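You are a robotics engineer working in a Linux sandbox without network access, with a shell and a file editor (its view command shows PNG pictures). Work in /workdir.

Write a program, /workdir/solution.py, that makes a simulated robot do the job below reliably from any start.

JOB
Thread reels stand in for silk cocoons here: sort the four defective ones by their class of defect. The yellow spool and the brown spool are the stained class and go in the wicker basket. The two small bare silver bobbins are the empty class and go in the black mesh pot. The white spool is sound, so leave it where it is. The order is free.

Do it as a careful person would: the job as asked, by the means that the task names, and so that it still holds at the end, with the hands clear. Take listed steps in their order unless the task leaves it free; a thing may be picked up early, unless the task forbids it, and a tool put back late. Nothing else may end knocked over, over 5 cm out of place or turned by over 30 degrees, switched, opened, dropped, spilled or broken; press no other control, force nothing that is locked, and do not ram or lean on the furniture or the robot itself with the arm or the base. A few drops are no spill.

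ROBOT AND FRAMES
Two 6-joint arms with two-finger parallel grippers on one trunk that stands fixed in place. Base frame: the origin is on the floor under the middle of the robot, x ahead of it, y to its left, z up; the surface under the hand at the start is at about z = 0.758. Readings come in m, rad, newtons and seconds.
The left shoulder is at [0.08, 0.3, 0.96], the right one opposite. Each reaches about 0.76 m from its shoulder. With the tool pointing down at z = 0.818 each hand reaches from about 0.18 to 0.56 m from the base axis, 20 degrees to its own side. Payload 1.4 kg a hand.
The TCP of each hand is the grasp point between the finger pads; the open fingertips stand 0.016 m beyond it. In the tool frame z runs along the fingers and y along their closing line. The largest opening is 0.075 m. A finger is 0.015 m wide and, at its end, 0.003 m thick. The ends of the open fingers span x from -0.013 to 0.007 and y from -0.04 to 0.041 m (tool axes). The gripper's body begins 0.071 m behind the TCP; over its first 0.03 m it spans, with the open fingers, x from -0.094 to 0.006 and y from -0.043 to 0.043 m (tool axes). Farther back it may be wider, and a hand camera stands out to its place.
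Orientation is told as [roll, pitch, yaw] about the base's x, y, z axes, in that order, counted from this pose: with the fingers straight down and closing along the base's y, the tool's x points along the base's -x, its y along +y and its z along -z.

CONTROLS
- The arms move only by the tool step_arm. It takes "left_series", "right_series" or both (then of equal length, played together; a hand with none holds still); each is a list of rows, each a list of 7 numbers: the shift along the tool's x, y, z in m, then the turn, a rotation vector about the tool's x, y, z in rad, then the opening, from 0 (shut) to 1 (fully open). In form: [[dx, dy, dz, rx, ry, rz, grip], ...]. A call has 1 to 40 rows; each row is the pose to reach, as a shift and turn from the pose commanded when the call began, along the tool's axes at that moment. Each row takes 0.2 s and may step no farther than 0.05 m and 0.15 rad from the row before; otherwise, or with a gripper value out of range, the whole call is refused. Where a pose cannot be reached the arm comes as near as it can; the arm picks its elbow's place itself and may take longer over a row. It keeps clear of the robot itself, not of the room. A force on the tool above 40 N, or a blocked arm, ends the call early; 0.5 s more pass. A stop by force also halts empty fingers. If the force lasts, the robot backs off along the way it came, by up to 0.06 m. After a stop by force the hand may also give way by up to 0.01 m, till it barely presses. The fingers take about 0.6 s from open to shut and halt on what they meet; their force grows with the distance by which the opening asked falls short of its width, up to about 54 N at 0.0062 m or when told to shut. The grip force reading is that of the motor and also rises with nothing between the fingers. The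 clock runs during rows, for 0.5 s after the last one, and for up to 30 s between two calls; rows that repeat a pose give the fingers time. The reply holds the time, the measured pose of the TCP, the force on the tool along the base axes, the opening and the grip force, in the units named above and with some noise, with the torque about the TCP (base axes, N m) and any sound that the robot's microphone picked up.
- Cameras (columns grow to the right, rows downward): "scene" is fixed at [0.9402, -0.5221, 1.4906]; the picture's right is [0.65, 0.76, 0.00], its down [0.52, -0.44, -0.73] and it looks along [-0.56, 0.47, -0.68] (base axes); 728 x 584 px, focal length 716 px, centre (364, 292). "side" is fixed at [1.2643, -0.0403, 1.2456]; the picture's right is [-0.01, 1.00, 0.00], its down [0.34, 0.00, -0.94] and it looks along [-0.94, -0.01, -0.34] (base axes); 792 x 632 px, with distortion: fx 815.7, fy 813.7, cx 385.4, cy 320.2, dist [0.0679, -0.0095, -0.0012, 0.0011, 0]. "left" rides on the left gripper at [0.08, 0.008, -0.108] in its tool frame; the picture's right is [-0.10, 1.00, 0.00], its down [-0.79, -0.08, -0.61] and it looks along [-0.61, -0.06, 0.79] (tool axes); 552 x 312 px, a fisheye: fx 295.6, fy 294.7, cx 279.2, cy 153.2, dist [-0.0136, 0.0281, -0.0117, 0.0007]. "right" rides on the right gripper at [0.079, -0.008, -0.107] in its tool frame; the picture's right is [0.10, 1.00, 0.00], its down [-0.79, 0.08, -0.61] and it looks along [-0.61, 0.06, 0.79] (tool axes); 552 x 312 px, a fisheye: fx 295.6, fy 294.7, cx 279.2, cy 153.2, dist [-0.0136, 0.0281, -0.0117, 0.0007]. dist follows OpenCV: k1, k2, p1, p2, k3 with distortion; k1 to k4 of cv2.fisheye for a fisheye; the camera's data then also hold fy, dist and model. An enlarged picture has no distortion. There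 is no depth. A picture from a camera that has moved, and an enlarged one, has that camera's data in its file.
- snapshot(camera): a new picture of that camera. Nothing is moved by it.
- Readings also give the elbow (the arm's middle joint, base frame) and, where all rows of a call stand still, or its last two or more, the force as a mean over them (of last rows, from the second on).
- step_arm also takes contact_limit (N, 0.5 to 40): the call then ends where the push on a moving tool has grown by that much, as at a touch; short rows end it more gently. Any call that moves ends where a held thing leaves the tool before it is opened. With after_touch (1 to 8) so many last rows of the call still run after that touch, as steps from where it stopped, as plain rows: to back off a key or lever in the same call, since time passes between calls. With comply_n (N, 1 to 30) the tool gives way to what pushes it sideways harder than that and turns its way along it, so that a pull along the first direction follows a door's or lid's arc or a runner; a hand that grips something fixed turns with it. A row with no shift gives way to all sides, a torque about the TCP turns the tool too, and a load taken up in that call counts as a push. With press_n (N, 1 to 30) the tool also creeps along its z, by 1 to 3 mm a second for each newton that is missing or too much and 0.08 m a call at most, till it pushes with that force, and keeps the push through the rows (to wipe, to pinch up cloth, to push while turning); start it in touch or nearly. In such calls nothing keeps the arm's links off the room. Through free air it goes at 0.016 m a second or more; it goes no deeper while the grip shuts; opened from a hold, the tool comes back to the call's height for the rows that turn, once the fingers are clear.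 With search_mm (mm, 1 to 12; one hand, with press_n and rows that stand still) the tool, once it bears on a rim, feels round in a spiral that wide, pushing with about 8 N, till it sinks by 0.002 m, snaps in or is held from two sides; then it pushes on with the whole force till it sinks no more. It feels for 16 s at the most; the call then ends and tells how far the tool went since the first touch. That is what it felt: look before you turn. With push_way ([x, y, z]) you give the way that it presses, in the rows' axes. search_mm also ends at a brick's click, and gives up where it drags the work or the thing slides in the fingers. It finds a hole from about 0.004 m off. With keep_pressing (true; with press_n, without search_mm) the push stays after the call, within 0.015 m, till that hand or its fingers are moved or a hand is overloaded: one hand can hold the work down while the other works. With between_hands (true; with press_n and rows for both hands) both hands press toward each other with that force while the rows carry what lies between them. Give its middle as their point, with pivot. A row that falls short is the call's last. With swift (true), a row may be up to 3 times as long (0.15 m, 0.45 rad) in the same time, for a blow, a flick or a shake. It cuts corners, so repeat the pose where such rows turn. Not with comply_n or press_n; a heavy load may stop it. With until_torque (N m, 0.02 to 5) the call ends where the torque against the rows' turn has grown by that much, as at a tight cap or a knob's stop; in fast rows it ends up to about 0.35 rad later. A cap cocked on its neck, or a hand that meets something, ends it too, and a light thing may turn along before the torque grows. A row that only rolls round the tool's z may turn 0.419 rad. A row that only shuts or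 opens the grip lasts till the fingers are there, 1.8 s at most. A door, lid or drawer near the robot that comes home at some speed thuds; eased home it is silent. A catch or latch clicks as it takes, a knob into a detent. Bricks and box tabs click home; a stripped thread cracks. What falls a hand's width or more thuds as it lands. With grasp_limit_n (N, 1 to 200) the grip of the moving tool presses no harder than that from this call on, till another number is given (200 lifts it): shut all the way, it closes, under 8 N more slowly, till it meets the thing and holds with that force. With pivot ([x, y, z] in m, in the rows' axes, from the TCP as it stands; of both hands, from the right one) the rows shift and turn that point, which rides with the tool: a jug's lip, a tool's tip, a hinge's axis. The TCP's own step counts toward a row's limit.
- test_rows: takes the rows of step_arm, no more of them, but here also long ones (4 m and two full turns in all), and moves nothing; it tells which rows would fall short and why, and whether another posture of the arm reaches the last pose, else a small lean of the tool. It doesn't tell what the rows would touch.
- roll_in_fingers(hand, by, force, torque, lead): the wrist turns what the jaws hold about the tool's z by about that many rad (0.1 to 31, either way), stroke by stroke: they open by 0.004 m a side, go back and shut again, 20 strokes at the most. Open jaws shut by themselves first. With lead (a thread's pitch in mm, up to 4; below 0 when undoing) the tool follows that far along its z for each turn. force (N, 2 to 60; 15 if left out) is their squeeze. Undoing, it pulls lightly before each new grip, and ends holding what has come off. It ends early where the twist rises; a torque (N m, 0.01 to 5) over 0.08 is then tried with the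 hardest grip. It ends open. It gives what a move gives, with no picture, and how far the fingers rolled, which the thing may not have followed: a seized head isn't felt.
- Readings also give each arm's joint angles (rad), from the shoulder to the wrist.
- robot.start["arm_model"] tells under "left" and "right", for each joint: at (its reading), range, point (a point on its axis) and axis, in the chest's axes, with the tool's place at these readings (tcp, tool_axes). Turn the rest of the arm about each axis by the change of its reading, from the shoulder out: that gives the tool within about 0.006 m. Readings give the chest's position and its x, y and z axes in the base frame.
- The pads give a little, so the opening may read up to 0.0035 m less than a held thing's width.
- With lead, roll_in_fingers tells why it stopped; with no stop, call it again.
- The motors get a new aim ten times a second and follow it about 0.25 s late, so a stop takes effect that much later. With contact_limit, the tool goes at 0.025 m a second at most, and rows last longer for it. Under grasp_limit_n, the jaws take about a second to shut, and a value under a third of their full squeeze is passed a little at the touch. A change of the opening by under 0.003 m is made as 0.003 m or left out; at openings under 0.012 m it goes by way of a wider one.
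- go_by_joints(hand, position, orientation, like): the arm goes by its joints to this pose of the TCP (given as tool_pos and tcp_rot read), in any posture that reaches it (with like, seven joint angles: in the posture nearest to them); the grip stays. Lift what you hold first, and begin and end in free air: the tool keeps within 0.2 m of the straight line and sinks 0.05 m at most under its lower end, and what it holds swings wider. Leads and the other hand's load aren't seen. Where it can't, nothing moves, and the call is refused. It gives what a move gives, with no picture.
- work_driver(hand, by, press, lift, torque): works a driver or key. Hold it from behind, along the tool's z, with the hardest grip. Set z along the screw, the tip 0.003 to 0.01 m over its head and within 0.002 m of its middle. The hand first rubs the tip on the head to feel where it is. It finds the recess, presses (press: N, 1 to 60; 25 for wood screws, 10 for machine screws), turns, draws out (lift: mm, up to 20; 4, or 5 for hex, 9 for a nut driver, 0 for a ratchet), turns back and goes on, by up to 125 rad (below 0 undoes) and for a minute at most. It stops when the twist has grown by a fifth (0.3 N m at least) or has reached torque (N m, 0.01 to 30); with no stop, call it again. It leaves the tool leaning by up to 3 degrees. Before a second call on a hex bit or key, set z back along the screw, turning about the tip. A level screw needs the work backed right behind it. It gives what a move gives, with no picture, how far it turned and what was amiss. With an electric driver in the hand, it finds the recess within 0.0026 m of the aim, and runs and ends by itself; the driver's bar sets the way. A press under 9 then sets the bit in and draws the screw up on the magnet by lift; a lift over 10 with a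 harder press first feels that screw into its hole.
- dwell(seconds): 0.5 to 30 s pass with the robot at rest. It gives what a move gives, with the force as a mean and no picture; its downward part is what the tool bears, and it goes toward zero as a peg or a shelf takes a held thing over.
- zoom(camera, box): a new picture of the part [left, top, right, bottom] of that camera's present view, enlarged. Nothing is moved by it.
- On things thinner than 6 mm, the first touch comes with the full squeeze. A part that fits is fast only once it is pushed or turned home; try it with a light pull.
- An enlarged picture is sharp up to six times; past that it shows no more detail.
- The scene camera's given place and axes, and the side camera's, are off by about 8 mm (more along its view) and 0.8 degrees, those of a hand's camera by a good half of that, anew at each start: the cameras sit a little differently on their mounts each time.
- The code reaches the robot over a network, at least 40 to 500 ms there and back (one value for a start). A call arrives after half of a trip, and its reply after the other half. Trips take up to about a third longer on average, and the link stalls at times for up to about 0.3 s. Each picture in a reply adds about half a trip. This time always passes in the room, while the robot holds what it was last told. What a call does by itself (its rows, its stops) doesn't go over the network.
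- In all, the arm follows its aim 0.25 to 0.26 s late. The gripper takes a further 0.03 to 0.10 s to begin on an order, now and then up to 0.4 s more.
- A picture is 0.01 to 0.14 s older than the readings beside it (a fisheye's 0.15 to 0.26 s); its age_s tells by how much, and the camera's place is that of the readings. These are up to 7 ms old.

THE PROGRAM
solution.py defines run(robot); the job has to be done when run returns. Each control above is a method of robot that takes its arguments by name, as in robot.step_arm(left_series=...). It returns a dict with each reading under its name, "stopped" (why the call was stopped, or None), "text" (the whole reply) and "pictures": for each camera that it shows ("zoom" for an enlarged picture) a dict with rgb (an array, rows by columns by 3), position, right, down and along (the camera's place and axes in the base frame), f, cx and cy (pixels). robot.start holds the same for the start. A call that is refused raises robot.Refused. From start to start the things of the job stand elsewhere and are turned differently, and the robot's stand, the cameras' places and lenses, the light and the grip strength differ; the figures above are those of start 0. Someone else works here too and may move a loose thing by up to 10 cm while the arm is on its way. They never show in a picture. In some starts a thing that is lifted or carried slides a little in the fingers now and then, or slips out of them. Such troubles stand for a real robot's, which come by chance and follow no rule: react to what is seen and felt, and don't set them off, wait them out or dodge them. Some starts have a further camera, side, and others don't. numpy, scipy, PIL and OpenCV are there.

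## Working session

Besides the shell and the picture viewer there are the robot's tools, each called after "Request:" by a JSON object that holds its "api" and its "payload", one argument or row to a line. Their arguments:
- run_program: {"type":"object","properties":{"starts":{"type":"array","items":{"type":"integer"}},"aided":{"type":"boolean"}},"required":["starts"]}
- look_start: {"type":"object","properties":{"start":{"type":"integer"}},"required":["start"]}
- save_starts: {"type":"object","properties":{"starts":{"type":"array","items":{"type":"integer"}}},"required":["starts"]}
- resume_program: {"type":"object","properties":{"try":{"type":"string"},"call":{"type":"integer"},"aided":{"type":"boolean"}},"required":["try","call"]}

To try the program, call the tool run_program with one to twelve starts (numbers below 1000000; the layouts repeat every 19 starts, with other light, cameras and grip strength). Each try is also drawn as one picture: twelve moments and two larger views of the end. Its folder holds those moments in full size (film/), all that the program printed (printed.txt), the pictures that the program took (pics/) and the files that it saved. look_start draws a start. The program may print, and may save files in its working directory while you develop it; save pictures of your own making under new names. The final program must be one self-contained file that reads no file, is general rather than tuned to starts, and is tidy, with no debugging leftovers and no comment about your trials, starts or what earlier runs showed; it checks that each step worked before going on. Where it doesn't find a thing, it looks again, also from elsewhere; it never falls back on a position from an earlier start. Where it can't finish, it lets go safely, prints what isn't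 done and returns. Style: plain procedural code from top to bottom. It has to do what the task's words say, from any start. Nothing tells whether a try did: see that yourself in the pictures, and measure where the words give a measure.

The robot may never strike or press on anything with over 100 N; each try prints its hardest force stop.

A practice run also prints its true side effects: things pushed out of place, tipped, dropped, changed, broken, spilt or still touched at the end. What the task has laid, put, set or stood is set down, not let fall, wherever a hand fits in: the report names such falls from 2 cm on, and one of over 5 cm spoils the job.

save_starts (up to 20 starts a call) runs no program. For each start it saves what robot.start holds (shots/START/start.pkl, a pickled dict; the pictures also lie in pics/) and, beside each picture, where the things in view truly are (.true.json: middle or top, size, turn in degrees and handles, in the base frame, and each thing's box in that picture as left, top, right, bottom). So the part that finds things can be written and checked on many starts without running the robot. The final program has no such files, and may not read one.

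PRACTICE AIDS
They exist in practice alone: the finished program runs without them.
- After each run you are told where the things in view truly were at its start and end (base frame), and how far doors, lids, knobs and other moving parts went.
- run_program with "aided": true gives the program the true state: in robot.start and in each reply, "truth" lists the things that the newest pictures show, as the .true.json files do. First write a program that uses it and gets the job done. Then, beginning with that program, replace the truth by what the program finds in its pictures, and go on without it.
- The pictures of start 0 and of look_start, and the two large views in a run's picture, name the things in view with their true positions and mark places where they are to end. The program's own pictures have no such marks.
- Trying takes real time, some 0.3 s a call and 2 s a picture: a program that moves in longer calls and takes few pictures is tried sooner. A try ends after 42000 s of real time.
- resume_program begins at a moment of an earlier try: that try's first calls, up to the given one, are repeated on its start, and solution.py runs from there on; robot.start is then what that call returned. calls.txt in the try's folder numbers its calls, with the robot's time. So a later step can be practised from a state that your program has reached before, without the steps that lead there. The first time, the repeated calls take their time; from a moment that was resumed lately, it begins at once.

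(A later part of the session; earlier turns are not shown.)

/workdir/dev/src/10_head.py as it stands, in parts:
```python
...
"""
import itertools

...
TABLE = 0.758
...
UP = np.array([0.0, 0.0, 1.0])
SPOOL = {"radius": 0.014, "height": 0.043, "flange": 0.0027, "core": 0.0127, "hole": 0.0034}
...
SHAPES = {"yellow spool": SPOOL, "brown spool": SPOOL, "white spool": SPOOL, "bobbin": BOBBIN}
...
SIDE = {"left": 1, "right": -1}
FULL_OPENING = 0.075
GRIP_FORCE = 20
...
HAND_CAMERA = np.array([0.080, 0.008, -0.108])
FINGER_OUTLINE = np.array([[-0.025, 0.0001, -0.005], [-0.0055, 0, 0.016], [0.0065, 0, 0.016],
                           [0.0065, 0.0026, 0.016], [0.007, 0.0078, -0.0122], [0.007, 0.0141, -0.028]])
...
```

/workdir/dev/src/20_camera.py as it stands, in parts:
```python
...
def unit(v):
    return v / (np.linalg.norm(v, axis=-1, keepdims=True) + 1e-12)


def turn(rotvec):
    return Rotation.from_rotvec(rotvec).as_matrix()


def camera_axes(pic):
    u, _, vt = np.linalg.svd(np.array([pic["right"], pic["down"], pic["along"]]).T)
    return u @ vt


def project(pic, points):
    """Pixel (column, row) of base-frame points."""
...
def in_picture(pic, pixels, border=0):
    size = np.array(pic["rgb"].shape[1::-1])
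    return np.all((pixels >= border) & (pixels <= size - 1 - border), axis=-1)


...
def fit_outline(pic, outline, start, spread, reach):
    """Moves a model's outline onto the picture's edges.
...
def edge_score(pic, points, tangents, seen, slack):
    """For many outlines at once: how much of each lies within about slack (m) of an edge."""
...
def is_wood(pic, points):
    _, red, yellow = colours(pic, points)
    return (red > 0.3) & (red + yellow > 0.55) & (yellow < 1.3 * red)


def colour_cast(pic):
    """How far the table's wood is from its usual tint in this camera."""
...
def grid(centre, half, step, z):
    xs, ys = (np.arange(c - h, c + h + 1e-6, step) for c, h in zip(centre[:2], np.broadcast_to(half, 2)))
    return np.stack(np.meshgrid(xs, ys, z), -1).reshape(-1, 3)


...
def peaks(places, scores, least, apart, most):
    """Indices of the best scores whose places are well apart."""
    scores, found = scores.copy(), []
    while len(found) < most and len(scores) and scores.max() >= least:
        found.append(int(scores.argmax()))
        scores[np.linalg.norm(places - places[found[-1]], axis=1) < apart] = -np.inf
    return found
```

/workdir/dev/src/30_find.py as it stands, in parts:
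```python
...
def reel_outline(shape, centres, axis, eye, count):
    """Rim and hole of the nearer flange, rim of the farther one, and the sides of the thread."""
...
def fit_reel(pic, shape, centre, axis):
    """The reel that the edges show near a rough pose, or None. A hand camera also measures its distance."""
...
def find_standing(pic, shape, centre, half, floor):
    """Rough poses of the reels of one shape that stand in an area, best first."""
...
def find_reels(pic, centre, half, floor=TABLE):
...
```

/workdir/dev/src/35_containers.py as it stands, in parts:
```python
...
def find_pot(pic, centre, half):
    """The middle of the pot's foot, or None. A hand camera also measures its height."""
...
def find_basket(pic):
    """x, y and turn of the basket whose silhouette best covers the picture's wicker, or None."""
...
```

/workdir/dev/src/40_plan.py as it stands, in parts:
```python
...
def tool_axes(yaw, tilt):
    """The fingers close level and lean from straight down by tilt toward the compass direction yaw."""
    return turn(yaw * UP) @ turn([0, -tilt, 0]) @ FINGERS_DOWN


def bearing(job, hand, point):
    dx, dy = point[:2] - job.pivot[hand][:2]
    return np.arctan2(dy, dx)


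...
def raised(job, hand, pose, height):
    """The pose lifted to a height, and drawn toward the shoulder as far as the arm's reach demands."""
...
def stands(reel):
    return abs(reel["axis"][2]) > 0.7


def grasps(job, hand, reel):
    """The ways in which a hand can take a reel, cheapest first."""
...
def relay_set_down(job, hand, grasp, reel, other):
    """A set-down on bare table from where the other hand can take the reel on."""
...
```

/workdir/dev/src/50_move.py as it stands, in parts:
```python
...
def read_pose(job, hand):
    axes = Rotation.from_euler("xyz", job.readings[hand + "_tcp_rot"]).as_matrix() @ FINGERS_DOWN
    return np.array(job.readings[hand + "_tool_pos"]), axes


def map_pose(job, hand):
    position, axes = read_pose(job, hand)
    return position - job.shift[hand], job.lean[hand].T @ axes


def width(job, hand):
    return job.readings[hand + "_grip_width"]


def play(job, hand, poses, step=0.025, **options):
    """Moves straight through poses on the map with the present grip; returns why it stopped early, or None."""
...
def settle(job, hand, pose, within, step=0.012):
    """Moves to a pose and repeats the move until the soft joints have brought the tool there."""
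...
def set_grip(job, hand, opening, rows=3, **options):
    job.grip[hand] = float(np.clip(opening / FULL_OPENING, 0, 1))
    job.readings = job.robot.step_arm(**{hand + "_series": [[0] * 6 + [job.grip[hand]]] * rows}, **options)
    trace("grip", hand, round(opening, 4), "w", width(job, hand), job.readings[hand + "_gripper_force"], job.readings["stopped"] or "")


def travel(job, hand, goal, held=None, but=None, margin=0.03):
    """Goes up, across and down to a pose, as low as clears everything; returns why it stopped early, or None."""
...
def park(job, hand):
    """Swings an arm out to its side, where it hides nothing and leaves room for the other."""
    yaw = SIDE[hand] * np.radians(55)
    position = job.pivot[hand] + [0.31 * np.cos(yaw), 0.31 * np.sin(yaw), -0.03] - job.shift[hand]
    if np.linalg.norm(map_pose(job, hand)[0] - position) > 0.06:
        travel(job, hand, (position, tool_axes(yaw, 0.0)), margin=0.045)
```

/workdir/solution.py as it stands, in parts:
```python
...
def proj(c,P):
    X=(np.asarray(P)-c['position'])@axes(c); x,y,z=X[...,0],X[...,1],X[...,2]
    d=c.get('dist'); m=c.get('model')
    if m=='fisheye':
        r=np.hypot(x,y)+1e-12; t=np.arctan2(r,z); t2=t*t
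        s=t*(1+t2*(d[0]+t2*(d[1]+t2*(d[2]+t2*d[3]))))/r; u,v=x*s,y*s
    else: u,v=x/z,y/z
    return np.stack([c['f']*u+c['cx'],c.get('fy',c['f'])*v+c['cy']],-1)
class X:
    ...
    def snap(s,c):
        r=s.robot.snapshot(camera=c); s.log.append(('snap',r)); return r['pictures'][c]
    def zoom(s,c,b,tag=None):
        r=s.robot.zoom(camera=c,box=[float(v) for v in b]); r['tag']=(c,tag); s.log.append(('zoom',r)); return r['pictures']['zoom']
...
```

View /workdir/start0/pics/000_scene.png

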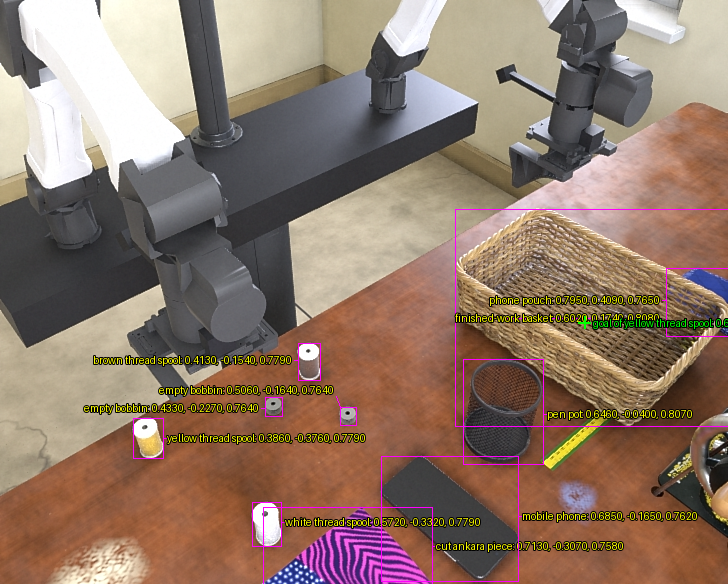

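```bash
cd /workdir/dev
cat > src/60_look.py <<'E'


# ---------------------------------------------------------------- looking

def prepared(job, camera, pic):
    """A picture with its camera's pose on the map."""
    pic = dict(pic, on_hand=camera in SIDE, cast=job.cast[camera])
    if camera in SIDE:
        position, axes = map_pose(job, camera)
        pic["position"], pic["axes"] = position + axes @ job.eye[camera], axes @ job.eye_axes[camera]
    else:
        pic["position"], pic["axes"] = np.array(pic["position"]), camera_axes(pic)
    return pic


def picture(job, camera):
    return prepared(job, camera, job.robot.snapshot(camera=camera)["pictures"][camera])


def close_up(job, camera, point, radius):
    """An enlarged picture of what lies within radius of a point; None if the point is out of view."""
    view = prepared(job, camera, job.robot.start["pictures"][camera])
    pixel = project(view, point)
    if not in_picture(view, pixel):
        return None
    half = radius * view["f"] / np.linalg.norm(point - view["position"])
    box = np.r_[np.maximum(pixel - half, 0), np.minimum(pixel + half, view["rgb"].shape[1::-1])]
    return prepared(job, camera, job.robot.zoom(camera=camera, box=np.round(box).tolist())["pictures"]["zoom"])


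def calibrate(job, hand):
    """Finds where the hand's camera really sits from how it sees the open fingers."""
    position, axes = map_pose(job, hand)
    pic = close_up(job, hand, position, 0.022 + width(job, hand) / 2)
    points, tangents = [], []
    for side in (-1, 1):
        corners = (FINGER_OUTLINE + [0, width(job, hand) / 2, 0]) * [1, side, 1]
        for a, b, count in zip(corners[:-1], corners[1:], (10, 5, 3, 12, 6)):
            points += list(np.linspace(a, b, count + 2)[1:-1])
            tangents += [unit(b - a)] * count
    points, tangents, seen = position + np.array(points) @ axes.T, np.array(tangents) @ axes.T, np.ones(72, bool)
    offsets = grid([0, 0], 0.009, 0.0012, np.arange(-0.008, 0.009, 0.002)) @ pic["axes"].T
    rough = offsets[edge_score(pic, points + offsets[:, None], tangents, seen, 0.0008).argmax()]
    offset, support = fit_outline(pic, lambda o: (points + o, tangents, seen), rough, [0.003] * 3, 0.0015)
    trace("calibrate", hand, (offset @ axes * 1e3).round(1), "support %.2f" % support, "before %.2f" % job.eye_support[hand])
    if support > max(job.eye_support[hand], 0.55):
        job.eye[hand], job.eye_support[hand] = job.eye[hand] - offset @ axes, support


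def sight(job, camera, reel, doubt):
    """The reel as a close-up shows it within doubt of its place on the map, or None."""
    shape, centre, axis = SHAPES[reel["kind"]], reel["centre"], reel["axis"]
    pic = close_up(job, camera, centre, doubt + 0.012 + shape["height"] / 2)
    if pic is None:
        return None
    places = centre + grid([0, 0], min(doubt, 0.02), 0.0012, 0.0) @ pic["axes"].T
    scores = edge_score(pic, *reel_outline(shape, places, axis, pic["position"], 24), 0.0012)
    poses = [(places[i], axis) for i in peaks(places, scores, 0.2, 0.004, 3)]
    if stands(reel):
        poses += find_standing(pic, shape, centre, doubt, centre[2] - shape["height"] / 2)[:4]
    fits = [fit_reel(pic, shape, *pose) for pose in poses]
    trace("  fits", camera, [f and (f["kind"], round(f["support"], 2)) for f in fits])
    fits = [f for f in fits if f and f["kind"] in (reel["kind"], "spool") and f["support"] > 0.68]
    best = max(fits, key=lambda f: f["support"] - 5 * np.linalg.norm(f["centre"] - centre), default=None)
    trace("sight", camera, reel["kind"], "doubt", doubt, best and ("dev", ((best["centre"] - centre) * 1e3).round(1), "axis", best["axis"].round(3), "%.2f" % best["support"]))
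    return best and dict(best, kind=reel["kind"])


def align(job, hand, reel, seen):
    """Corrects the arm's shift and lean so that the reel as seen falls on its place on the map."""
    position, axes = map_pose(job, hand)
    in_tool = (seen["centre"] - position) @ axes
    if stands(reel):
        tip = np.cross(UP, seen["axis"] * np.sign(seen["axis"][2]))
        job.lean[hand] = job.lean[hand] @ turn(0.7 * tip * min(1, 0.08 / (np.linalg.norm(tip) + 1e-9)))
    position, axes = map_pose(job, hand)
    job.shift[hand] = job.shift[hand] + position + axes @ in_tool - reel["centre"]
    trace("align", hand, "shift", (job.shift[hand] * 1e3).round(1), "lean", np.degrees(Rotation.from_matrix(job.lean[hand]).as_rotvec()).round(1))


def look_pose(job, hand, point, tips_up):
    """A pose with the fingertips at a height over the table from which the hand's camera faces a point."""
    yaw = bearing(job, hand, point)
    axes = tool_axes(yaw, 0.1)
    position = point - (0.02 + 0.55 * tips_up) * np.array([np.cos(yaw), np.sin(yaw), 0])
    return raised(job, hand, (np.r_[position[:2], 0], axes), TABLE + tips_up + 0.016)


def survey(job):
    """Maps the table from the scene camera."""
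    pic = picture(job, "scene")
    places = grid([0.6, 0.0], [0.4, 0.7], 0.005, TABLE)
    job.wood = places[in_picture(pic, project(pic, places)) & is_wood(pic, places)][:, :2]
    job.table_outline = cv2.convexHull((job.wood * 1000).astype(np.float32))
    job.basket = find_basket(pic)
    job.pot = find_pot(pic, [0.58, -0.1], [0.27, 0.45])
    job.reels = []
    for reel in find_reels(pic, [0.55, -0.15], [0.27, 0.45]):
        if reel["kind"] in SHAPES:
            seen = sight(job, "scene", reel, 0.01)
            if seen:
                job.reels.append(on_floor(seen, pic["position"]))
    trace("survey", job.basket, job.pot, [(r["kind"], r["centre"].round(3).tolist()) for r in job.reels])


def on_floor(reel, eye, floor=TABLE):
    """The reel, upright or flat, slid along the line of sight until it rests on the floor."""
    shape = SHAPES[reel["kind"]]
    axis = UP if stands(reel) else unit(reel["axis"] * [1, 1, 0])
    height = floor + (shape["height"] / 2 if stands(reel) else shape["radius"])
    ray = reel["centre"] - eye
    return dict(reel, centre=eye + ray * (height - eye[2]) / ray[2], axis=axis)
E
cat > src/70_task.py <<'E'


# ---------------------------------------------------------------- the steps of the job

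def other(hand):
    return "left" if hand == "right" else "right"


def delivery(job, hand, grasp, reel, aim):
    if aim == "table":
        return relay_set_down(job, hand, grasp, reel, other(hand))
    return (pot_release if aim == "pot" else basket_set_down)(job, hand, grasp, reel)


def plan(job, reel):
    """The hand, its grasp and where it takes the reel: into its container or, failing that, toward the other hand."""
    options = []
    for hand in SIDE:
        ways = grasps(job, hand, reel)
        by_tilt = {grasp["tilt"]: grasp for grasp in reversed(ways)}
        container = ("pot", ways[:1]) if reel["kind"] == "bobbin" else ("basket", by_tilt.values())
        for extra, (aim, tried) in ((0, container), (9, ("table", ways[:1]))):
            for grasp in tried:
                end = delivery(job, hand, grasp, reel, aim)
                if end:
                    options.append((extra + grasp["cost"] + end["cost"], hand, grasp, aim))
    trace("plan", reel["kind"], reel["centre"].round(3), [(round(c, 1), h, round(np.degrees(g["tilt"])), a) for c, h, g, a in sorted(options, key=lambda o: o[0])[:4]])
    return min(options, key=lambda option: option[0])[1:] if options else None


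def pick(job, hand, reel, grasp):
    """Takes a reel; returns whether the fingers hold it."""
    position, axes = grasp["pose"]
    park(job, other(hand))
    job.grip[hand] = grasp["opening"] / FULL_OPENING
    travel(job, hand, look_pose(job, hand, reel["centre"], 0.135))
    if job.eye_support[hand] < 0.85:
        calibrate(job, hand)
    seen = sight(job, hand, reel, 0.06)
    if not seen:
        return False
    align(job, hand, reel, seen)
    over = (position + (grasp["rise"] + 0.012) * UP, axes)
    for pose, doubt in ((raised(job, hand, over, over[0][2] + 0.03), 0.02), (over, 0.012), (grasp["pose"], 0.008)):
        if doubt == 0.02:
            travel(job, hand, pose, but=reel, margin=0.02)
        settle(job, hand, pose, 0.003)
        seen = sight(job, hand, reel, doubt)
        if not seen:
            return False
        align(job, hand, reel, seen)
    settle(job, hand, grasp["pose"], 0.0015)
    set_grip(job, hand, 0.0, 1, grasp_limit_n=GRIP_FORCE)
    set_grip(job, hand, 0.0, 2)
    sight(job, hand, reel, 0.008)
    return abs(width(job, hand) - grasp["width"]) < 0.006


def carry(job, hand, reel, grasp, aim):
    end = delivery(job, hand, grasp, reel, aim)
    trace("delivery", aim, {k: v for k, v in end.items() if k != "pose"})
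    position, axes = end["pose"]
    over = raised(job, hand, end["pose"], position[2] + 0.03)
    travel(job, hand, over, grasp["held"], reel, 0.025)
    settle(job, hand, over, 0.004)
    here, axes_now = map_pose(job, hand)
    sight(job, hand, dict(reel, centre=here + axes_now @ grasp["held"]["centre"], axis=axes_now @ grasp["held"]["axis"]), 0.008)
    if aim == "pot":
        pic = picture(job, hand)
        settle(job, hand, end["pose"], 0.003)
        pic = picture(job, hand)
    else:
        settle(job, hand, (position + 0.012 * UP, axes), 0.003)
        play(job, hand, [(position - 0.02 * UP, axes)], 0.003, contact_limit=4)
    set_grip(job, hand, grasp["width"] + 0.016, 4)
    settle(job, hand, raised(job, hand, map_pose(job, hand), position[2] + 0.06), 0.01)
    if aim == "pot":
        job.reels = [r for r in job.reels if r is not reel]
    else:
        reel["centre"] = end["place"] + SPOOL["height"] / 2 * UP
        sight(job, hand, reel, 0.02)


def run(robot):
    start = robot.start
    job = SimpleNamespace(
        robot=robot, readings=start, grip=dict.fromkeys(SIDE, 1.0), reels=[], pot=None, basket=None,
        shift={hand: np.zeros(3) for hand in SIDE}, lean={hand: np.eye(3) for hand in SIDE},
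        pivot={hand: np.array([0.06, 0.3 * side, 0.96]) for hand, side in SIDE.items()},
        eye={hand: HAND_CAMERA * [1, side, 1] for hand, side in SIDE.items()}, eye_support=dict.fromkeys(SIDE, 0.0),
        cast={camera: colour_cast(pic) for camera, pic in start["pictures"].items()})
    job.eye_axes = {hand: read_pose(job, hand)[1].T @ camera_axes(start["pictures"][hand]) for hand in SIDE}
    for hand in SIDE:
        settle(job, hand, raised(job, hand, map_pose(job, hand), TABLE + 0.17), 0.01, 0.02)
        park(job, hand)
    survey(job)
    for kind in ("brown spool", "yellow spool", "bobbin", "bobbin"):
        reel = next(r for r in job.reels if r["kind"] == kind)
        for _ in range(3):
            hand, grasp, aim = plan(job, reel)
            if not pick(job, hand, reel, grasp):
                print("no pick", kind)
                return
            carry(job, hand, reel, grasp, aim)
            if aim != "table":
                break
    for hand in SIDE:
        park(job, hand)
E
sed -i 's/^import itertools$/import itertools\nfrom types import SimpleNamespace/' src/10_head.py
cat > devtrace.py <<'E'


# ---- development only
import time as _time, pickle as _pickle
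_log = open("log.txt", "w")
_last = {}
np.set_printoptions(precision=4, suppress=True, linewidth=200)
def trace(*a):
    print(*a, file=_log, flush=True)
class _Spy:
    def __init__(s, r):
        s.r = r; s.start = r.start; s.Refused = r.Refused; s.n = 0; s.k = 0; s.note(r.start)
    def note(s, rep):
        for t in rep.get("truth") or []:
            if any(w in t["name"] for w in ("spool", "bobbin", "pot", "basket")) and "centre" in t:
                c = np.array(t["centre"]); old = _last.setdefault(t["name"], [])
                if not any(np.linalg.norm(c - o) < 0.002 for o in old):
                    old.append(c); trace("   TRUTH", t["name"], c, {k: v for k, v in t.items() if k in ("yaw", "size")})
        if rep.get("sound") or "hear" in rep.get("text", "").lower() or "sound" in rep.get("text", "").lower():
            trace("   SOUND", rep.get("sound"), [l for l in rep["text"].splitlines() if "sound" in l.lower() or "hear" in l.lower()])
    def __getattr__(s, name):
        def call(**kw):
            rep = getattr(s.r, name)(**kw); s.n += 1
            if name in ("zoom", "snapshot"):
                s.k += 1; trace("  [call %d pic %d %s %s]" % (s.n, s.k, name, kw))
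            s.note(rep); return rep
        return call
_prepared = prepared
_pics = []
def prepared(job, camera, pic):
    out = _prepared(job, camera, pic)
    if pic is not job.robot.start["pictures"][camera]:
        rec = {k: v for k, v in out.items() if k != "rgb"}
        rec.update(camera=camera, n=job.robot.k, call=job.robot.n, jpg=cv2.imencode(".png", pic["rgb"])[1].tobytes() if False else None,
                   tool={h: map_pose(job, h) for h in SIDE}, width={h: width(job, h) for h in SIDE})
        _pics.append(rec)
    return out
_run = run
def run(robot):
    t0 = _time.process_time()
    try:
        _run(_Spy(robot))
    except Exception:
        import traceback; trace(traceback.format_exc()); print("EXC", traceback.format_exc()[-300:])
    trace("cpu", round(_time.process_time() - t0))
    _pickle.dump(_pics, open("pics.pkl", "wb"))
E
cat > build.sh <<'E'
#!/bin/bash
# build.sh [final]
cd /workdir/dev
if [ "$1" = final ]; then cat src/*.py | grep -v '^\s*trace(' > ../solution.py; else cat src/*.py devtrace.py > ../solution.py; fi
python3 -m py_compile ../solution.py && wc -l ../solution.py
E
chmod +x build.sh; ./build.sh
```

```text
945 ../solution.py
```

Request:
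{"api": "run_program", "payload": {
  "starts": [0],
  "aided": true
}}

```text
start 0: the program ran to its end; ended at 257 s after 156 calls; force stops 0; side effects: none; picture: runs/007_start0/film.png
truly, at the start (base frame, m): empty bobbin middle [0.433, -0.227, 0.764], turned 173.0 degrees; pen pot middle [0.646, -0.04, 0.807], turned -83.0 degrees; empty bobbin middle [0.506, -0.164, 0.764], turned 158.0 degrees; brown thread spool middle [0.413, -0.154, 0.779], turned 133.0 degrees; finished-work basket middle [0.602, 0.174, 0.808], turned -176.0 degrees; yellow thread spool middle [0.386, -0.376, 0.779], turned 166.0 degrees; white thread spool middle [0.572, -0.332, 0.779], turned -136.0 degrees; middle table drawer middle [0.461, -0.25, 0.666], slid to 0.0 (shut 0.0, open 0.24); right table drawer middle [0.461, -0.53, 0.666], slid to 0.0 (shut 0.0, open 0.24); cut ankara piece middle [0.713, -0.307, 0.758], its own corners [[0.613, -0.232, 0.758], [0.614, -0.379, 0.758], [0.81, -0.379, 0.758], [0.809, -0.231, 0.759]], 100% lying open; mobile phone middle [0.685, -0.165, 0.762], turned -86.0 degrees; yellow marking chalk middle [0.517, -0.628, 0.761], turned -140.0 degrees; quilted lining piece middle [0.712, -0.476, 0.759], its own corners [[0.616, -0.396, 0.758], [0.608, -0.544, 0.758], [0.806, -0.555, 0.759], [0.813, -0.406, 0.759]], 100% lying open; phone pouch middle [0.795, 0.409, 0.765], its own corners [[0.637, 0.444, 0.759], [0.637, 0.35, 0.759], [0.908, 0.343, 0.761], [0.927, 0.474, 0.764]], 100% lying open
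truly, at the end (base frame, m): empty bobbin middle [0.655, -0.051, 0.768], turned -142.0 degrees; pen pot middle [0.646, -0.04, 0.807], turned -83.0 degrees; empty bobbin middle [0.635, -0.062, 0.771], turned -127.0 degrees; brown thread spool middle [0.66, 0.158, 0.787], turned -171.0 degrees; finished-work basket middle [0.602, 0.174, 0.808], turned -176.0 degrees; yellow thread spool middle [0.523, 0.143, 0.787], turned -131.0 degrees; white thread spool middle [0.572, -0.332, 0.779], turned -136.0 degrees; yellow marking chalk middle [0.517, -0.628, 0.761], turned -140.0 degrees; right table drawer middle [0.461, -0.53, 0.666], slid to 0.0 (shut 0.0, open 0.24); left table drawer middle [0.461, 0.75, 0.666], slid to 0.0 (shut 0.0, open 0.24)
truly, parts that move: middle table drawer slides from 0 (shut) to 240 (open) mm: 0 at the start, 0 to 0 on the way, 0 at the end; right table drawer slides from 0 (shut) to 240 (open) mm: 0 at the start, 0 to 0 on the way, 0 at the end; left table drawer slides from 0 (shut) to 240 (open) mm: 0 at the start, 0 to 0 on the way, 0 at the end; stitch length lever turns from 30 (shut) to -28 (open) degrees: 22 at the start, 22 to 22 on the way, 22 at the end; winder spindle turns from 0 (shut) to 360 (open) degrees: 0 at the start, 0 to 0 on the way, 0 at the end; hand wheel turns from 0 (shut) to 360 (open) degrees: -0 at the start, -0 to -0 on the way, -0 at the end; bobbin winder lever turns from 0 (shut) to 50 (open) degrees: 0 at the start, 0 to 0 on the way, 0 at the end; hand crank turns from 0 (shut) to 360 (open) degrees: -0 at the start, -0 to -0 on the way, -0 at the end
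```

```bash
cd /workdir/runs/007_start0; ls; cut -c1-210 log.txt | head -130
```

```text
calls.txt
film
film.png
log.txt
pics
pics.pkl
printed.txt
solution.py
   TRUTH empty bobbin [ 0.433 -0.227  0.764] {'size': [0.02, 0.02, 0.012], 'yaw': 173.0}
   TRUTH pen pot [ 0.646 -0.04   0.807] {'size': [0.08, 0.08, 0.098], 'yaw': -83.0}
   TRUTH empty bobbin [ 0.506 -0.164  0.764] {'size': [0.02, 0.02, 0.012], 'yaw': 158.0}
   TRUTH brown thread spool [ 0.413 -0.154  0.779] {'size': [0.028, 0.028, 0.043], 'yaw': 133.0}
   TRUTH finished-work basket [0.602 0.174 0.808] {'size': [0.32, 0.22, 0.1], 'yaw': -176.0}
   TRUTH yellow thread spool [ 0.386 -0.376  0.779] {'size': [0.028, 0.028, 0.043], 'yaw': 166.0}
   TRUTH white thread spool [ 0.572 -0.332  0.779] {'size': [0.028, 0.028, 0.043], 'yaw': -136.0}
play left 1.5 to [0.3985 0.2992 0.928 ] miss [-2.1 -0.7 -5.1] F [-1.1, -1.2, -3.0] w 0.0751  
play left 5.2 to [0.2378 0.5539 0.93  ] miss [ 1.8 -1.2  2.3] F [-0.6, -2.4, -1.5] w 0.0751  
play right 6.7 to [ 0.3978 -0.3033  0.928 ] miss [-1.   0.7 -5.1] F [-2.1, -0.4, -2.3] w 0.0751  
play right 10.2 to [ 0.2378 -0.5539  0.93  ] miss [-1.  -0.3  3.9] F [-2.2, 3.6, -1.5] w 0.0751  
  [call 5 pic 1 snapshot {'camera': 'scene'}]
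  [call 6 pic 2 zoom {'camera': 'scene', 'box': [325.0, 393.0, 369.0, 437.0]}]
  fits scene [('bobbin', np.float64(1.0)), None, None, ('bobbin', np.float64(1.0))]
sight scene bobbin doubt 0.01 ('dev', array([ 0.5,  0.3, -0.3]), 'axis', array([ 0.002, -0.   ,  1.   ]), '1.00')
  [call 7 pic 3 zoom {'camera': 'scene', 'box': [251.0, 384.0, 295.0, 428.0]}]
  fits scene [('bobbin', np.float64(1.0)), None, None, ('bobbin', np.float64(1.0))]
sight scene bobbin doubt 0.01 ('dev', array([ 0.5,  0.3, -0.3]), 'axis', array([0.002, 0.   , 1.   ]), '1.00')
  [call 8 pic 4 zoom {'camera': 'scene', 'box': [114.0, 403.0, 182.0, 472.0]}]
  fits scene [('yellow spool', np.float64(0.86)), None, None, ('yellow spool', np.float64(0.86))]
sight scene yellow spool doubt 0.01 ('dev', array([ 0. ,  0.3, -0.6]), 'axis', array([0.003, 0.001, 1.   ]), '0.86')
  [call 9 pic 5 zoom {'camera': 'scene', 'box': [276.0, 329.0, 341.0, 394.0]}]
  fits scene [('brown spool', np.float64(0.84)), None, None, ('brown spool', np.float64(0.83))]
sight scene brown spool doubt 0.01 ('dev', array([-0. ,  0.7, -0.8]), 'axis', array([ 0.004, -0.002,  1.   ]), '0.84')
  [call 10 pic 6 zoom {'camera': 'scene', 'box': [229.0, 486.0, 305.0, 562.0]}]
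  fits scene [('white spool', np.float64(0.82)), None, None, ('white spool', np.float64(0.81))]
sight scene white spool doubt 0.01 ('dev', array([ 0.2,  0.4, -0.8]), 'axis', array([0.003, 0.001, 1.   ]), '0.82')
survey [0.6051 0.1477 0.0641] [ 0.647 -0.055  0.758] [('bobbin', [0.507, -0.182, 0.764]), ('bobbin', [0.435, -0.245, 0.764]), ('yellow spool', [0.389, -0.392, 0.78]), ('brown spool', [0.416, -0.173, 0.78]), ('w
plan brown spool [ 0.416 -0.173  0.78 ] [(np.float64(5.0), 'left', 40, 'basket'), (np.float64(5.3), 'left', 35, 'basket'), (np.float64(5.3), 'left', 45, 'basket'), (np.float64(6.5), 'left', 30, 'basket')]
play left 22.7 to [ 0.3401 -0.072   0.909 ] miss [3.6 2.7 6.8] F [-6.8, 8.4, -3.5] w 0.052  
  [call 12 pic 7 zoom {'camera': 'left', 'box': [173.0, 42.0, 384.0, 252.0]}]
calibrate left [ 1.8  1.9 -3.9] support 0.94 before 0.00
  [call 13 pic 8 zoom {'camera': 'left', 'box': [198.0, 59.0, 373.0, 234.0]}]
  fits left [('brown spool', np.float64(0.91)), ('brown spool', np.float64(0.9)), None, ('brown spool', np.float64(0.91)), None]
sight left brown spool doubt 0.06 ('dev', array([-4.8,  4. ,  5. ]), 'axis', array([-0.014,  0.041,  0.999]), '0.91')
align left shift [-6.1  7.7  1.6] lean [-1.6 -0.6  0. ]
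play left 25.8 to [ 0.4144 -0.1706  0.8594] miss [-2.   1.1 -7.4] F [1.0, -0.2, 0.3] w 0.052  
play left 26.9 to [ 0.4144 -0.1706  0.8594] miss [-1.2 -0.  -7.1] F [4.8, -4.6, -1.3] w 0.052  
play left 28.0 to [ 0.4144 -0.1706  0.8594] miss [-0.1 -0.8  2.1] F [2.5, -2.9, -0.4] w 0.052  
  [call 17 pic 9 zoom {'camera': 'left', 'box': [181.0, 0.0, 367.0, 99.0]}]
  fits left [('brown spool', np.float64(0.92)), None, None, ('brown spool', np.float64(0.92))]
sight left brown spool doubt 0.02 ('dev', array([2.2, 0.7, 6.3]), 'axis', array([-0.017,  0.02 ,  1.   ]), '0.92')
align left shift [-4.7  9.5  7.9] lean [-2.4 -1.2  0. ]
play left 30.0 to [ 0.4144 -0.1706  0.8294] miss [-0.6 -1.3  9.7] F [-1.9, 2.7, 0.6] w 0.052  
play left 31.1 to [ 0.4144 -0.1706  0.8294] miss [-0.8 -0.4  3. ] F [-2.7, 2.7, 1.0] w 0.052  
play left 32.1 to [ 0.4144 -0.1706  0.8294] miss [-0.2 -0.4  0.1] F [-3.2, 4.9, 0.5] w 0.052  
  [call 21 pic 10 zoom {'camera': 'left', 'box': [189.0, 0.0, 366.0, 142.0]}]
  fits left [('brown spool', np.float64(0.98)), None, None, ('brown spool', np.float64(0.98))]
sight left brown spool doubt 0.012 ('dev', array([ 0.7,  1.4, -0.7]), 'axis', array([-0.006,  0.007,  1.   ]), '0.98')
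align left shift [-4.2 11.1  7.2] lean [-2.7 -1.5  0. ]
play left 34.4 to [ 0.4144 -0.1706  0.7904] miss [ 0.8 -2.1  2.7] F [-1.5, 0.6, 2.2] w 0.052  
play left 35.4 to [ 0.4144 -0.1706  0.7904] miss [ 0.7 -0.8  0.5] F [-0.3, -1.7, 1.5] w 0.052  
  [call 24 pic 11 zoom {'camera': 'left', 'box': [190.0, 34.0, 372.0, 216.0]}]
  fits left [('brown spool', np.float64(0.98)), ('brown spool', np.float64(0.65)), None, ('brown spool', np.float64(0.96))]
sight left brown spool doubt 0.008 ('dev', array([ 0.2, -0.7,  0.2]), 'axis', array([-0.008,  0.008,  1.   ]), '0.98')
align left shift [-4.1 10.5  7.4] lean [-3.  -1.8  0. ]
play left 37.0 to [ 0.4144 -0.1706  0.7904] miss [-1.2  2.2 -4.8] F [-0.3, 0.1, 0.6] w 0.052  
play left 38.1 to [ 0.4144 -0.1706  0.7904] miss [-1.   2.2 -4.6] F [-2.4, 2.2, 0.1] w 0.052  
play left 39.2 to [ 0.4144 -0.1706  0.7904] miss [ 0.4 -0.2 -0.8] F [3.1, -3.2, -0.6] w 0.052  
grip left 0.0 w 0.0268 16.1 
grip left 0.0 w 0.0268 16.5 
  [call 30 pic 12 zoom {'camera': 'left', 'box': [191.0, 38.0, 372.0, 220.0]}]
  fits left [('brown spool', np.float64(0.96)), ('brown spool', np.float64(0.72)), None, ('brown spool', np.float64(0.77))]
sight left brown spool doubt 0.008 ('dev', array([ 0.1, -0.1,  0.6]), 'axis', array([-0.003,  0.003,  1.   ]), '0.96')
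delivery basket {'place': array([0.6701, 0.1527, 0.766 ]), 'cost': np.float64(2.6308996938995746), 'gap': np.float64(0.040033907858357115)}
   TRUTH brown thread spool [ 0.414 -0.153  0.907] {'size': [0.028, 0.028, 0.043], 'yaw': 134.0}
play left 46.3 to [ 0.4147 -0.171   0.9244] miss [ 1.7  3.  -7.1] F [0.8, -1.2, -1.5] w 0.0268  
   TRUTH brown thread spool [0.663 0.158 0.839] {'size': [0.028, 0.028, 0.043], 'yaw': -175.0}
   TRUTH navy thread spool [0.9   0.132 0.968] {'size': [0.028, 0.028, 0.043], 'yaw': -90.0}
   TRUTH bobbin winder lever [0.931 0.088 0.954] {}
play left 51.4 to [0.6673 0.1527 0.8284] miss [-0.2 -4.7 16.8] F [-3.7, 0.3, 1.2] w 0.0268  
   TRUTH brown thread spool [0.662 0.162 0.817] {'size': [0.028, 0.028, 0.043], 'yaw': -174.0}
play left 54.1 to [0.6673 0.1527 0.8284] miss [-1.2 -1.7 -4.7] F [5.2, -0.7, 0.1] w 0.0268  
play left 55.2 to [0.6673 0.1527 0.8284] miss [ 0.1  0.4 -4.4] F [0.1, -0.7, 0.4] w 0.0268  
   TRUTH brown thread spool [0.662 0.163 0.821] {'size': [0.028, 0.028, 0.043], 'yaw': -174.0}
play left 56.7 to [0.6673 0.1527 0.8284] miss [-0.6  0.9 -0.9] F [-6.7, 1.3, -0.4] w 0.0268  
  [call 36 pic 13 zoom {'camera': 'left', 'box': [191.0, 37.0, 372.0, 217.0]}]
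  fits left [('brown spool', np.float64(0.96)), None, ('brown spool', np.float64(0.71))]
sight left brown spool doubt 0.008 ('dev', array([-0.4, -0. ,  1.5]), 'axis', array([0.005, 0.002, 1.   ]), '0.96')
   TRUTH brown thread spool [0.666 0.164 0.812] {'size': [0.028, 0.028, 0.043], 'yaw': -174.0}
play left 58.8 to [0.6673 0.1527 0.8104] miss [2.2 0.8 7.7] F [-2.7, 1.0, 0.9] w 0.0268  
   TRUTH brown thread spool [0.664 0.164 0.804] {'size': [0.028, 0.028, 0.043], 'yaw': -174.0}
play left 60.3 to [0.6673 0.1527 0.8104] miss [0.9 0.6 0.3] F [-2.9, 1.9, -0.8] w 0.0268  
   TRUTH brown thread spool [0.662 0.165 0.803] {'size': [0.028, 0.028, 0.043], 'yaw': -174.0}
play left 61.1 to [0.6673 0.1527 0.7784] miss [-0.4  2.3 31.5] F [7.1, -2.3, -0.9] w 0.0268 stopped in row 1 (left hand): the force on the tool changed by as much as was asked; the commanded pose now lies on th
   TRUTH brown thread spool [0.66  0.158 0.787] {'size': [0.028, 0.028, 0.043], 'yaw': -171.0}
grip left 0.044 w 0.0437 0.1 
play left 65.6 to [0.6663 0.1543 0.8584] miss [ -0.8  -0.3 -12.2] F [2.2, -0.5, -1.9] w 0.0437  
play left 66.9 to [0.6663 0.1543 0.8584] miss [ 1.5 -0.5  4.6] F [3.8, -1.0, -1.4] w 0.0437  
  [call 43 pic 14 zoom {'camera': 'left', 'box': [177.0, 0.0, 367.0, 111.0]}]
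  fits left [('brown spool', np.float64(0.86)), None, None, ('brown spool', np.float64(0.86))]
sight left brown spool doubt 0.02 ('dev', array([-2.4, -2.2, -2.8]), 'axis', array([-0.016, -0.051,  0.999]), '0.86')
plan yellow spool [ 0.389 -0.392  0.78 ] [(np.float64(14.1), 'right', 15, 'table')]
play left 70.4 to [0.6659 0.1543 0.923 ] miss [-0.4 -0.4  2.3] F [-2.6, -0.3, -3.2] w 0.0437  
play left 76.3 to [0.2419 0.5434 0.9226] miss [-1.9 -2.1  5. ] F [-1.8, -2.9, -0.6] w 0.0437  
play right 79.2 to [ 0.2978 -0.3664  0.909 ] miss [-1.2 -0.2 -0.5] F [2.9, -1.8, 0.8] w 0.052  
  [call 47 pic 15 zoom {'camera': 'right', 'box': [175.0, 42.0, 385.0, 253.0]}]
calibrate right [-7.6 -1.   6.4] support 0.97 before 0.00
  [call 48 pic 16 zoom {'camera': 'right', 'box': [178.0, 44.0, 360.0, 226.0]}]
  fits right [('yellow spool', np.float64(0.94)), None, None, ('yellow spool', np.float64(0.94))]
sight right yellow spool doubt 0.06 ('dev', array([-3.1, 16.2, -3.9]), 'axis', array([0.004, 0.017, 1.   ]), '0.94')
align right shift [-2.7 17.7 -3.7] lean [-0.7  0.2  0. ]
play right 82.1 to [ 0.3862 -0.3911  0.8601] miss [-2.1 -1.2  3.8] F [-1.2, -0.8, 0.6] w 0.052  
play right 83.2 to [ 0.3862 -0.3911  0.8601] miss [-1.1 -0.2 -1.3] F [-3.1, -0.3, -0.1] w 0.052  
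  [call 51 pic 17 zoom {'camera': 'right', 'box': [204.0, 0.0, 359.0, 141.0]}]
  fits right [('yellow spool', np.float64(0.92)), None, None, ('yellow spool', np.float64(0.92))]
sight right yellow spool doubt 0.02 ('dev', array([ 1. , -2.7,  0.1]), 'axis', array([0.003, 0.012, 1.   ]), '0.92')
align right shift [-1.5 15.7 -3.6] lean [-1.1  0.3  0. ]
play right 85.2 to [ 0.3862 -0.3911  0.8301] miss [5.4 0.  4.1] F [0.3, 0.3, 1.3] w 0.052  
play right 86.3 to [ 0.3862 -0.3911  0.8301] miss [ 0.7  0.6 -0.6] F [0.2, 0.6, 2.0] w 0.052  
  [call 54 pic 18 zoom {'camera': 'right', 'box': [203.0, 14.0, 352.0, 163.0]}]
  fits right [('yellow spool', np.float64(0.98)), None, None, ('yellow spool', np.float64(0.98))]
sight right yellow spool doubt 0.012 ('dev', array([-0.4, -0.8,  0.3]), 'axis', array([0.   , 0.004, 1.   ]), '0.98')
align right shift [-1.9 15.  -3.2] lean [-1.3  0.3  0. ]
play right 88.5 to [ 0.3862 -0.3911  0.7911] miss [-0.6  1.1 -0.2] F [0.5, -0.2, 1.7] w 0.052  
  [call 56 pic 19 zoom {'camera': 'right', 'box': [195.0, 59.0, 354.0, 218.0]}]
  fits right [('yellow spool', np.float64(0.98)), None, None, ('yellow spool', np.float64(0.98))]
sight right yellow spool doubt 0.008 ('dev', array([-0.4, -0.4,  0.2]), 'axis', array([-0.004,  0.001,  1.   ]), '0.98')
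align right shift [-2.3 14.6 -3.1] lean [-1.3  0.2  0. ]
play right 90.1 to [ 0.3862 -0.3911  0.7911] miss [ 0.2  0.4 -0.9] F [-0.6, -0.7, 1.1] w 0.052  
grip right 0.0 w 0.0268 16.4 
grip right 0.0 w 0.0268 16.6 
  [call 60 pic 20 zoom {'camera': 'right', 'box': [196.0, 60.0, 358.0, 221.0]}]
  fits right [('yellow spool', np.float64(0.96)), None, None, ('yellow spool', np.float64(0.96))]
sight right yellow spool doubt 0.008 ('dev', array([ 0.1, -0.2, -0.2]), 'axis', array([0.002, 0.005, 1.   ]), '0.96')
delivery table {'place': array([ 0.42 , -0.045,  0.758]), 'cost': np.float64(3.916508605508248), 'gap': np.float64(0.03956039930323344)}
   TRUTH yellow thread spool [ 0.381 -0.376  0.817] {'size': [0.028, 0.028, 0.043], 'yaw': 167.0}
play right 99.2 to [ 0.3862 -0.3913  0.8339] miss [-4.3  0.1 -6.7] F [-3.8, 1.4, -1.5] w 0.0268  
   TRUTH yellow thread spool [ 0.421 -0.032  0.817] {'size': [0.028, 0.028, 0.043], 'yaw': 174.0}
play right 103.1 to [ 0.4176 -0.0447  0.8211] miss [4.1 0.8 7.6] F [0.4, -0.8, 0.4] w 0.0268  
```

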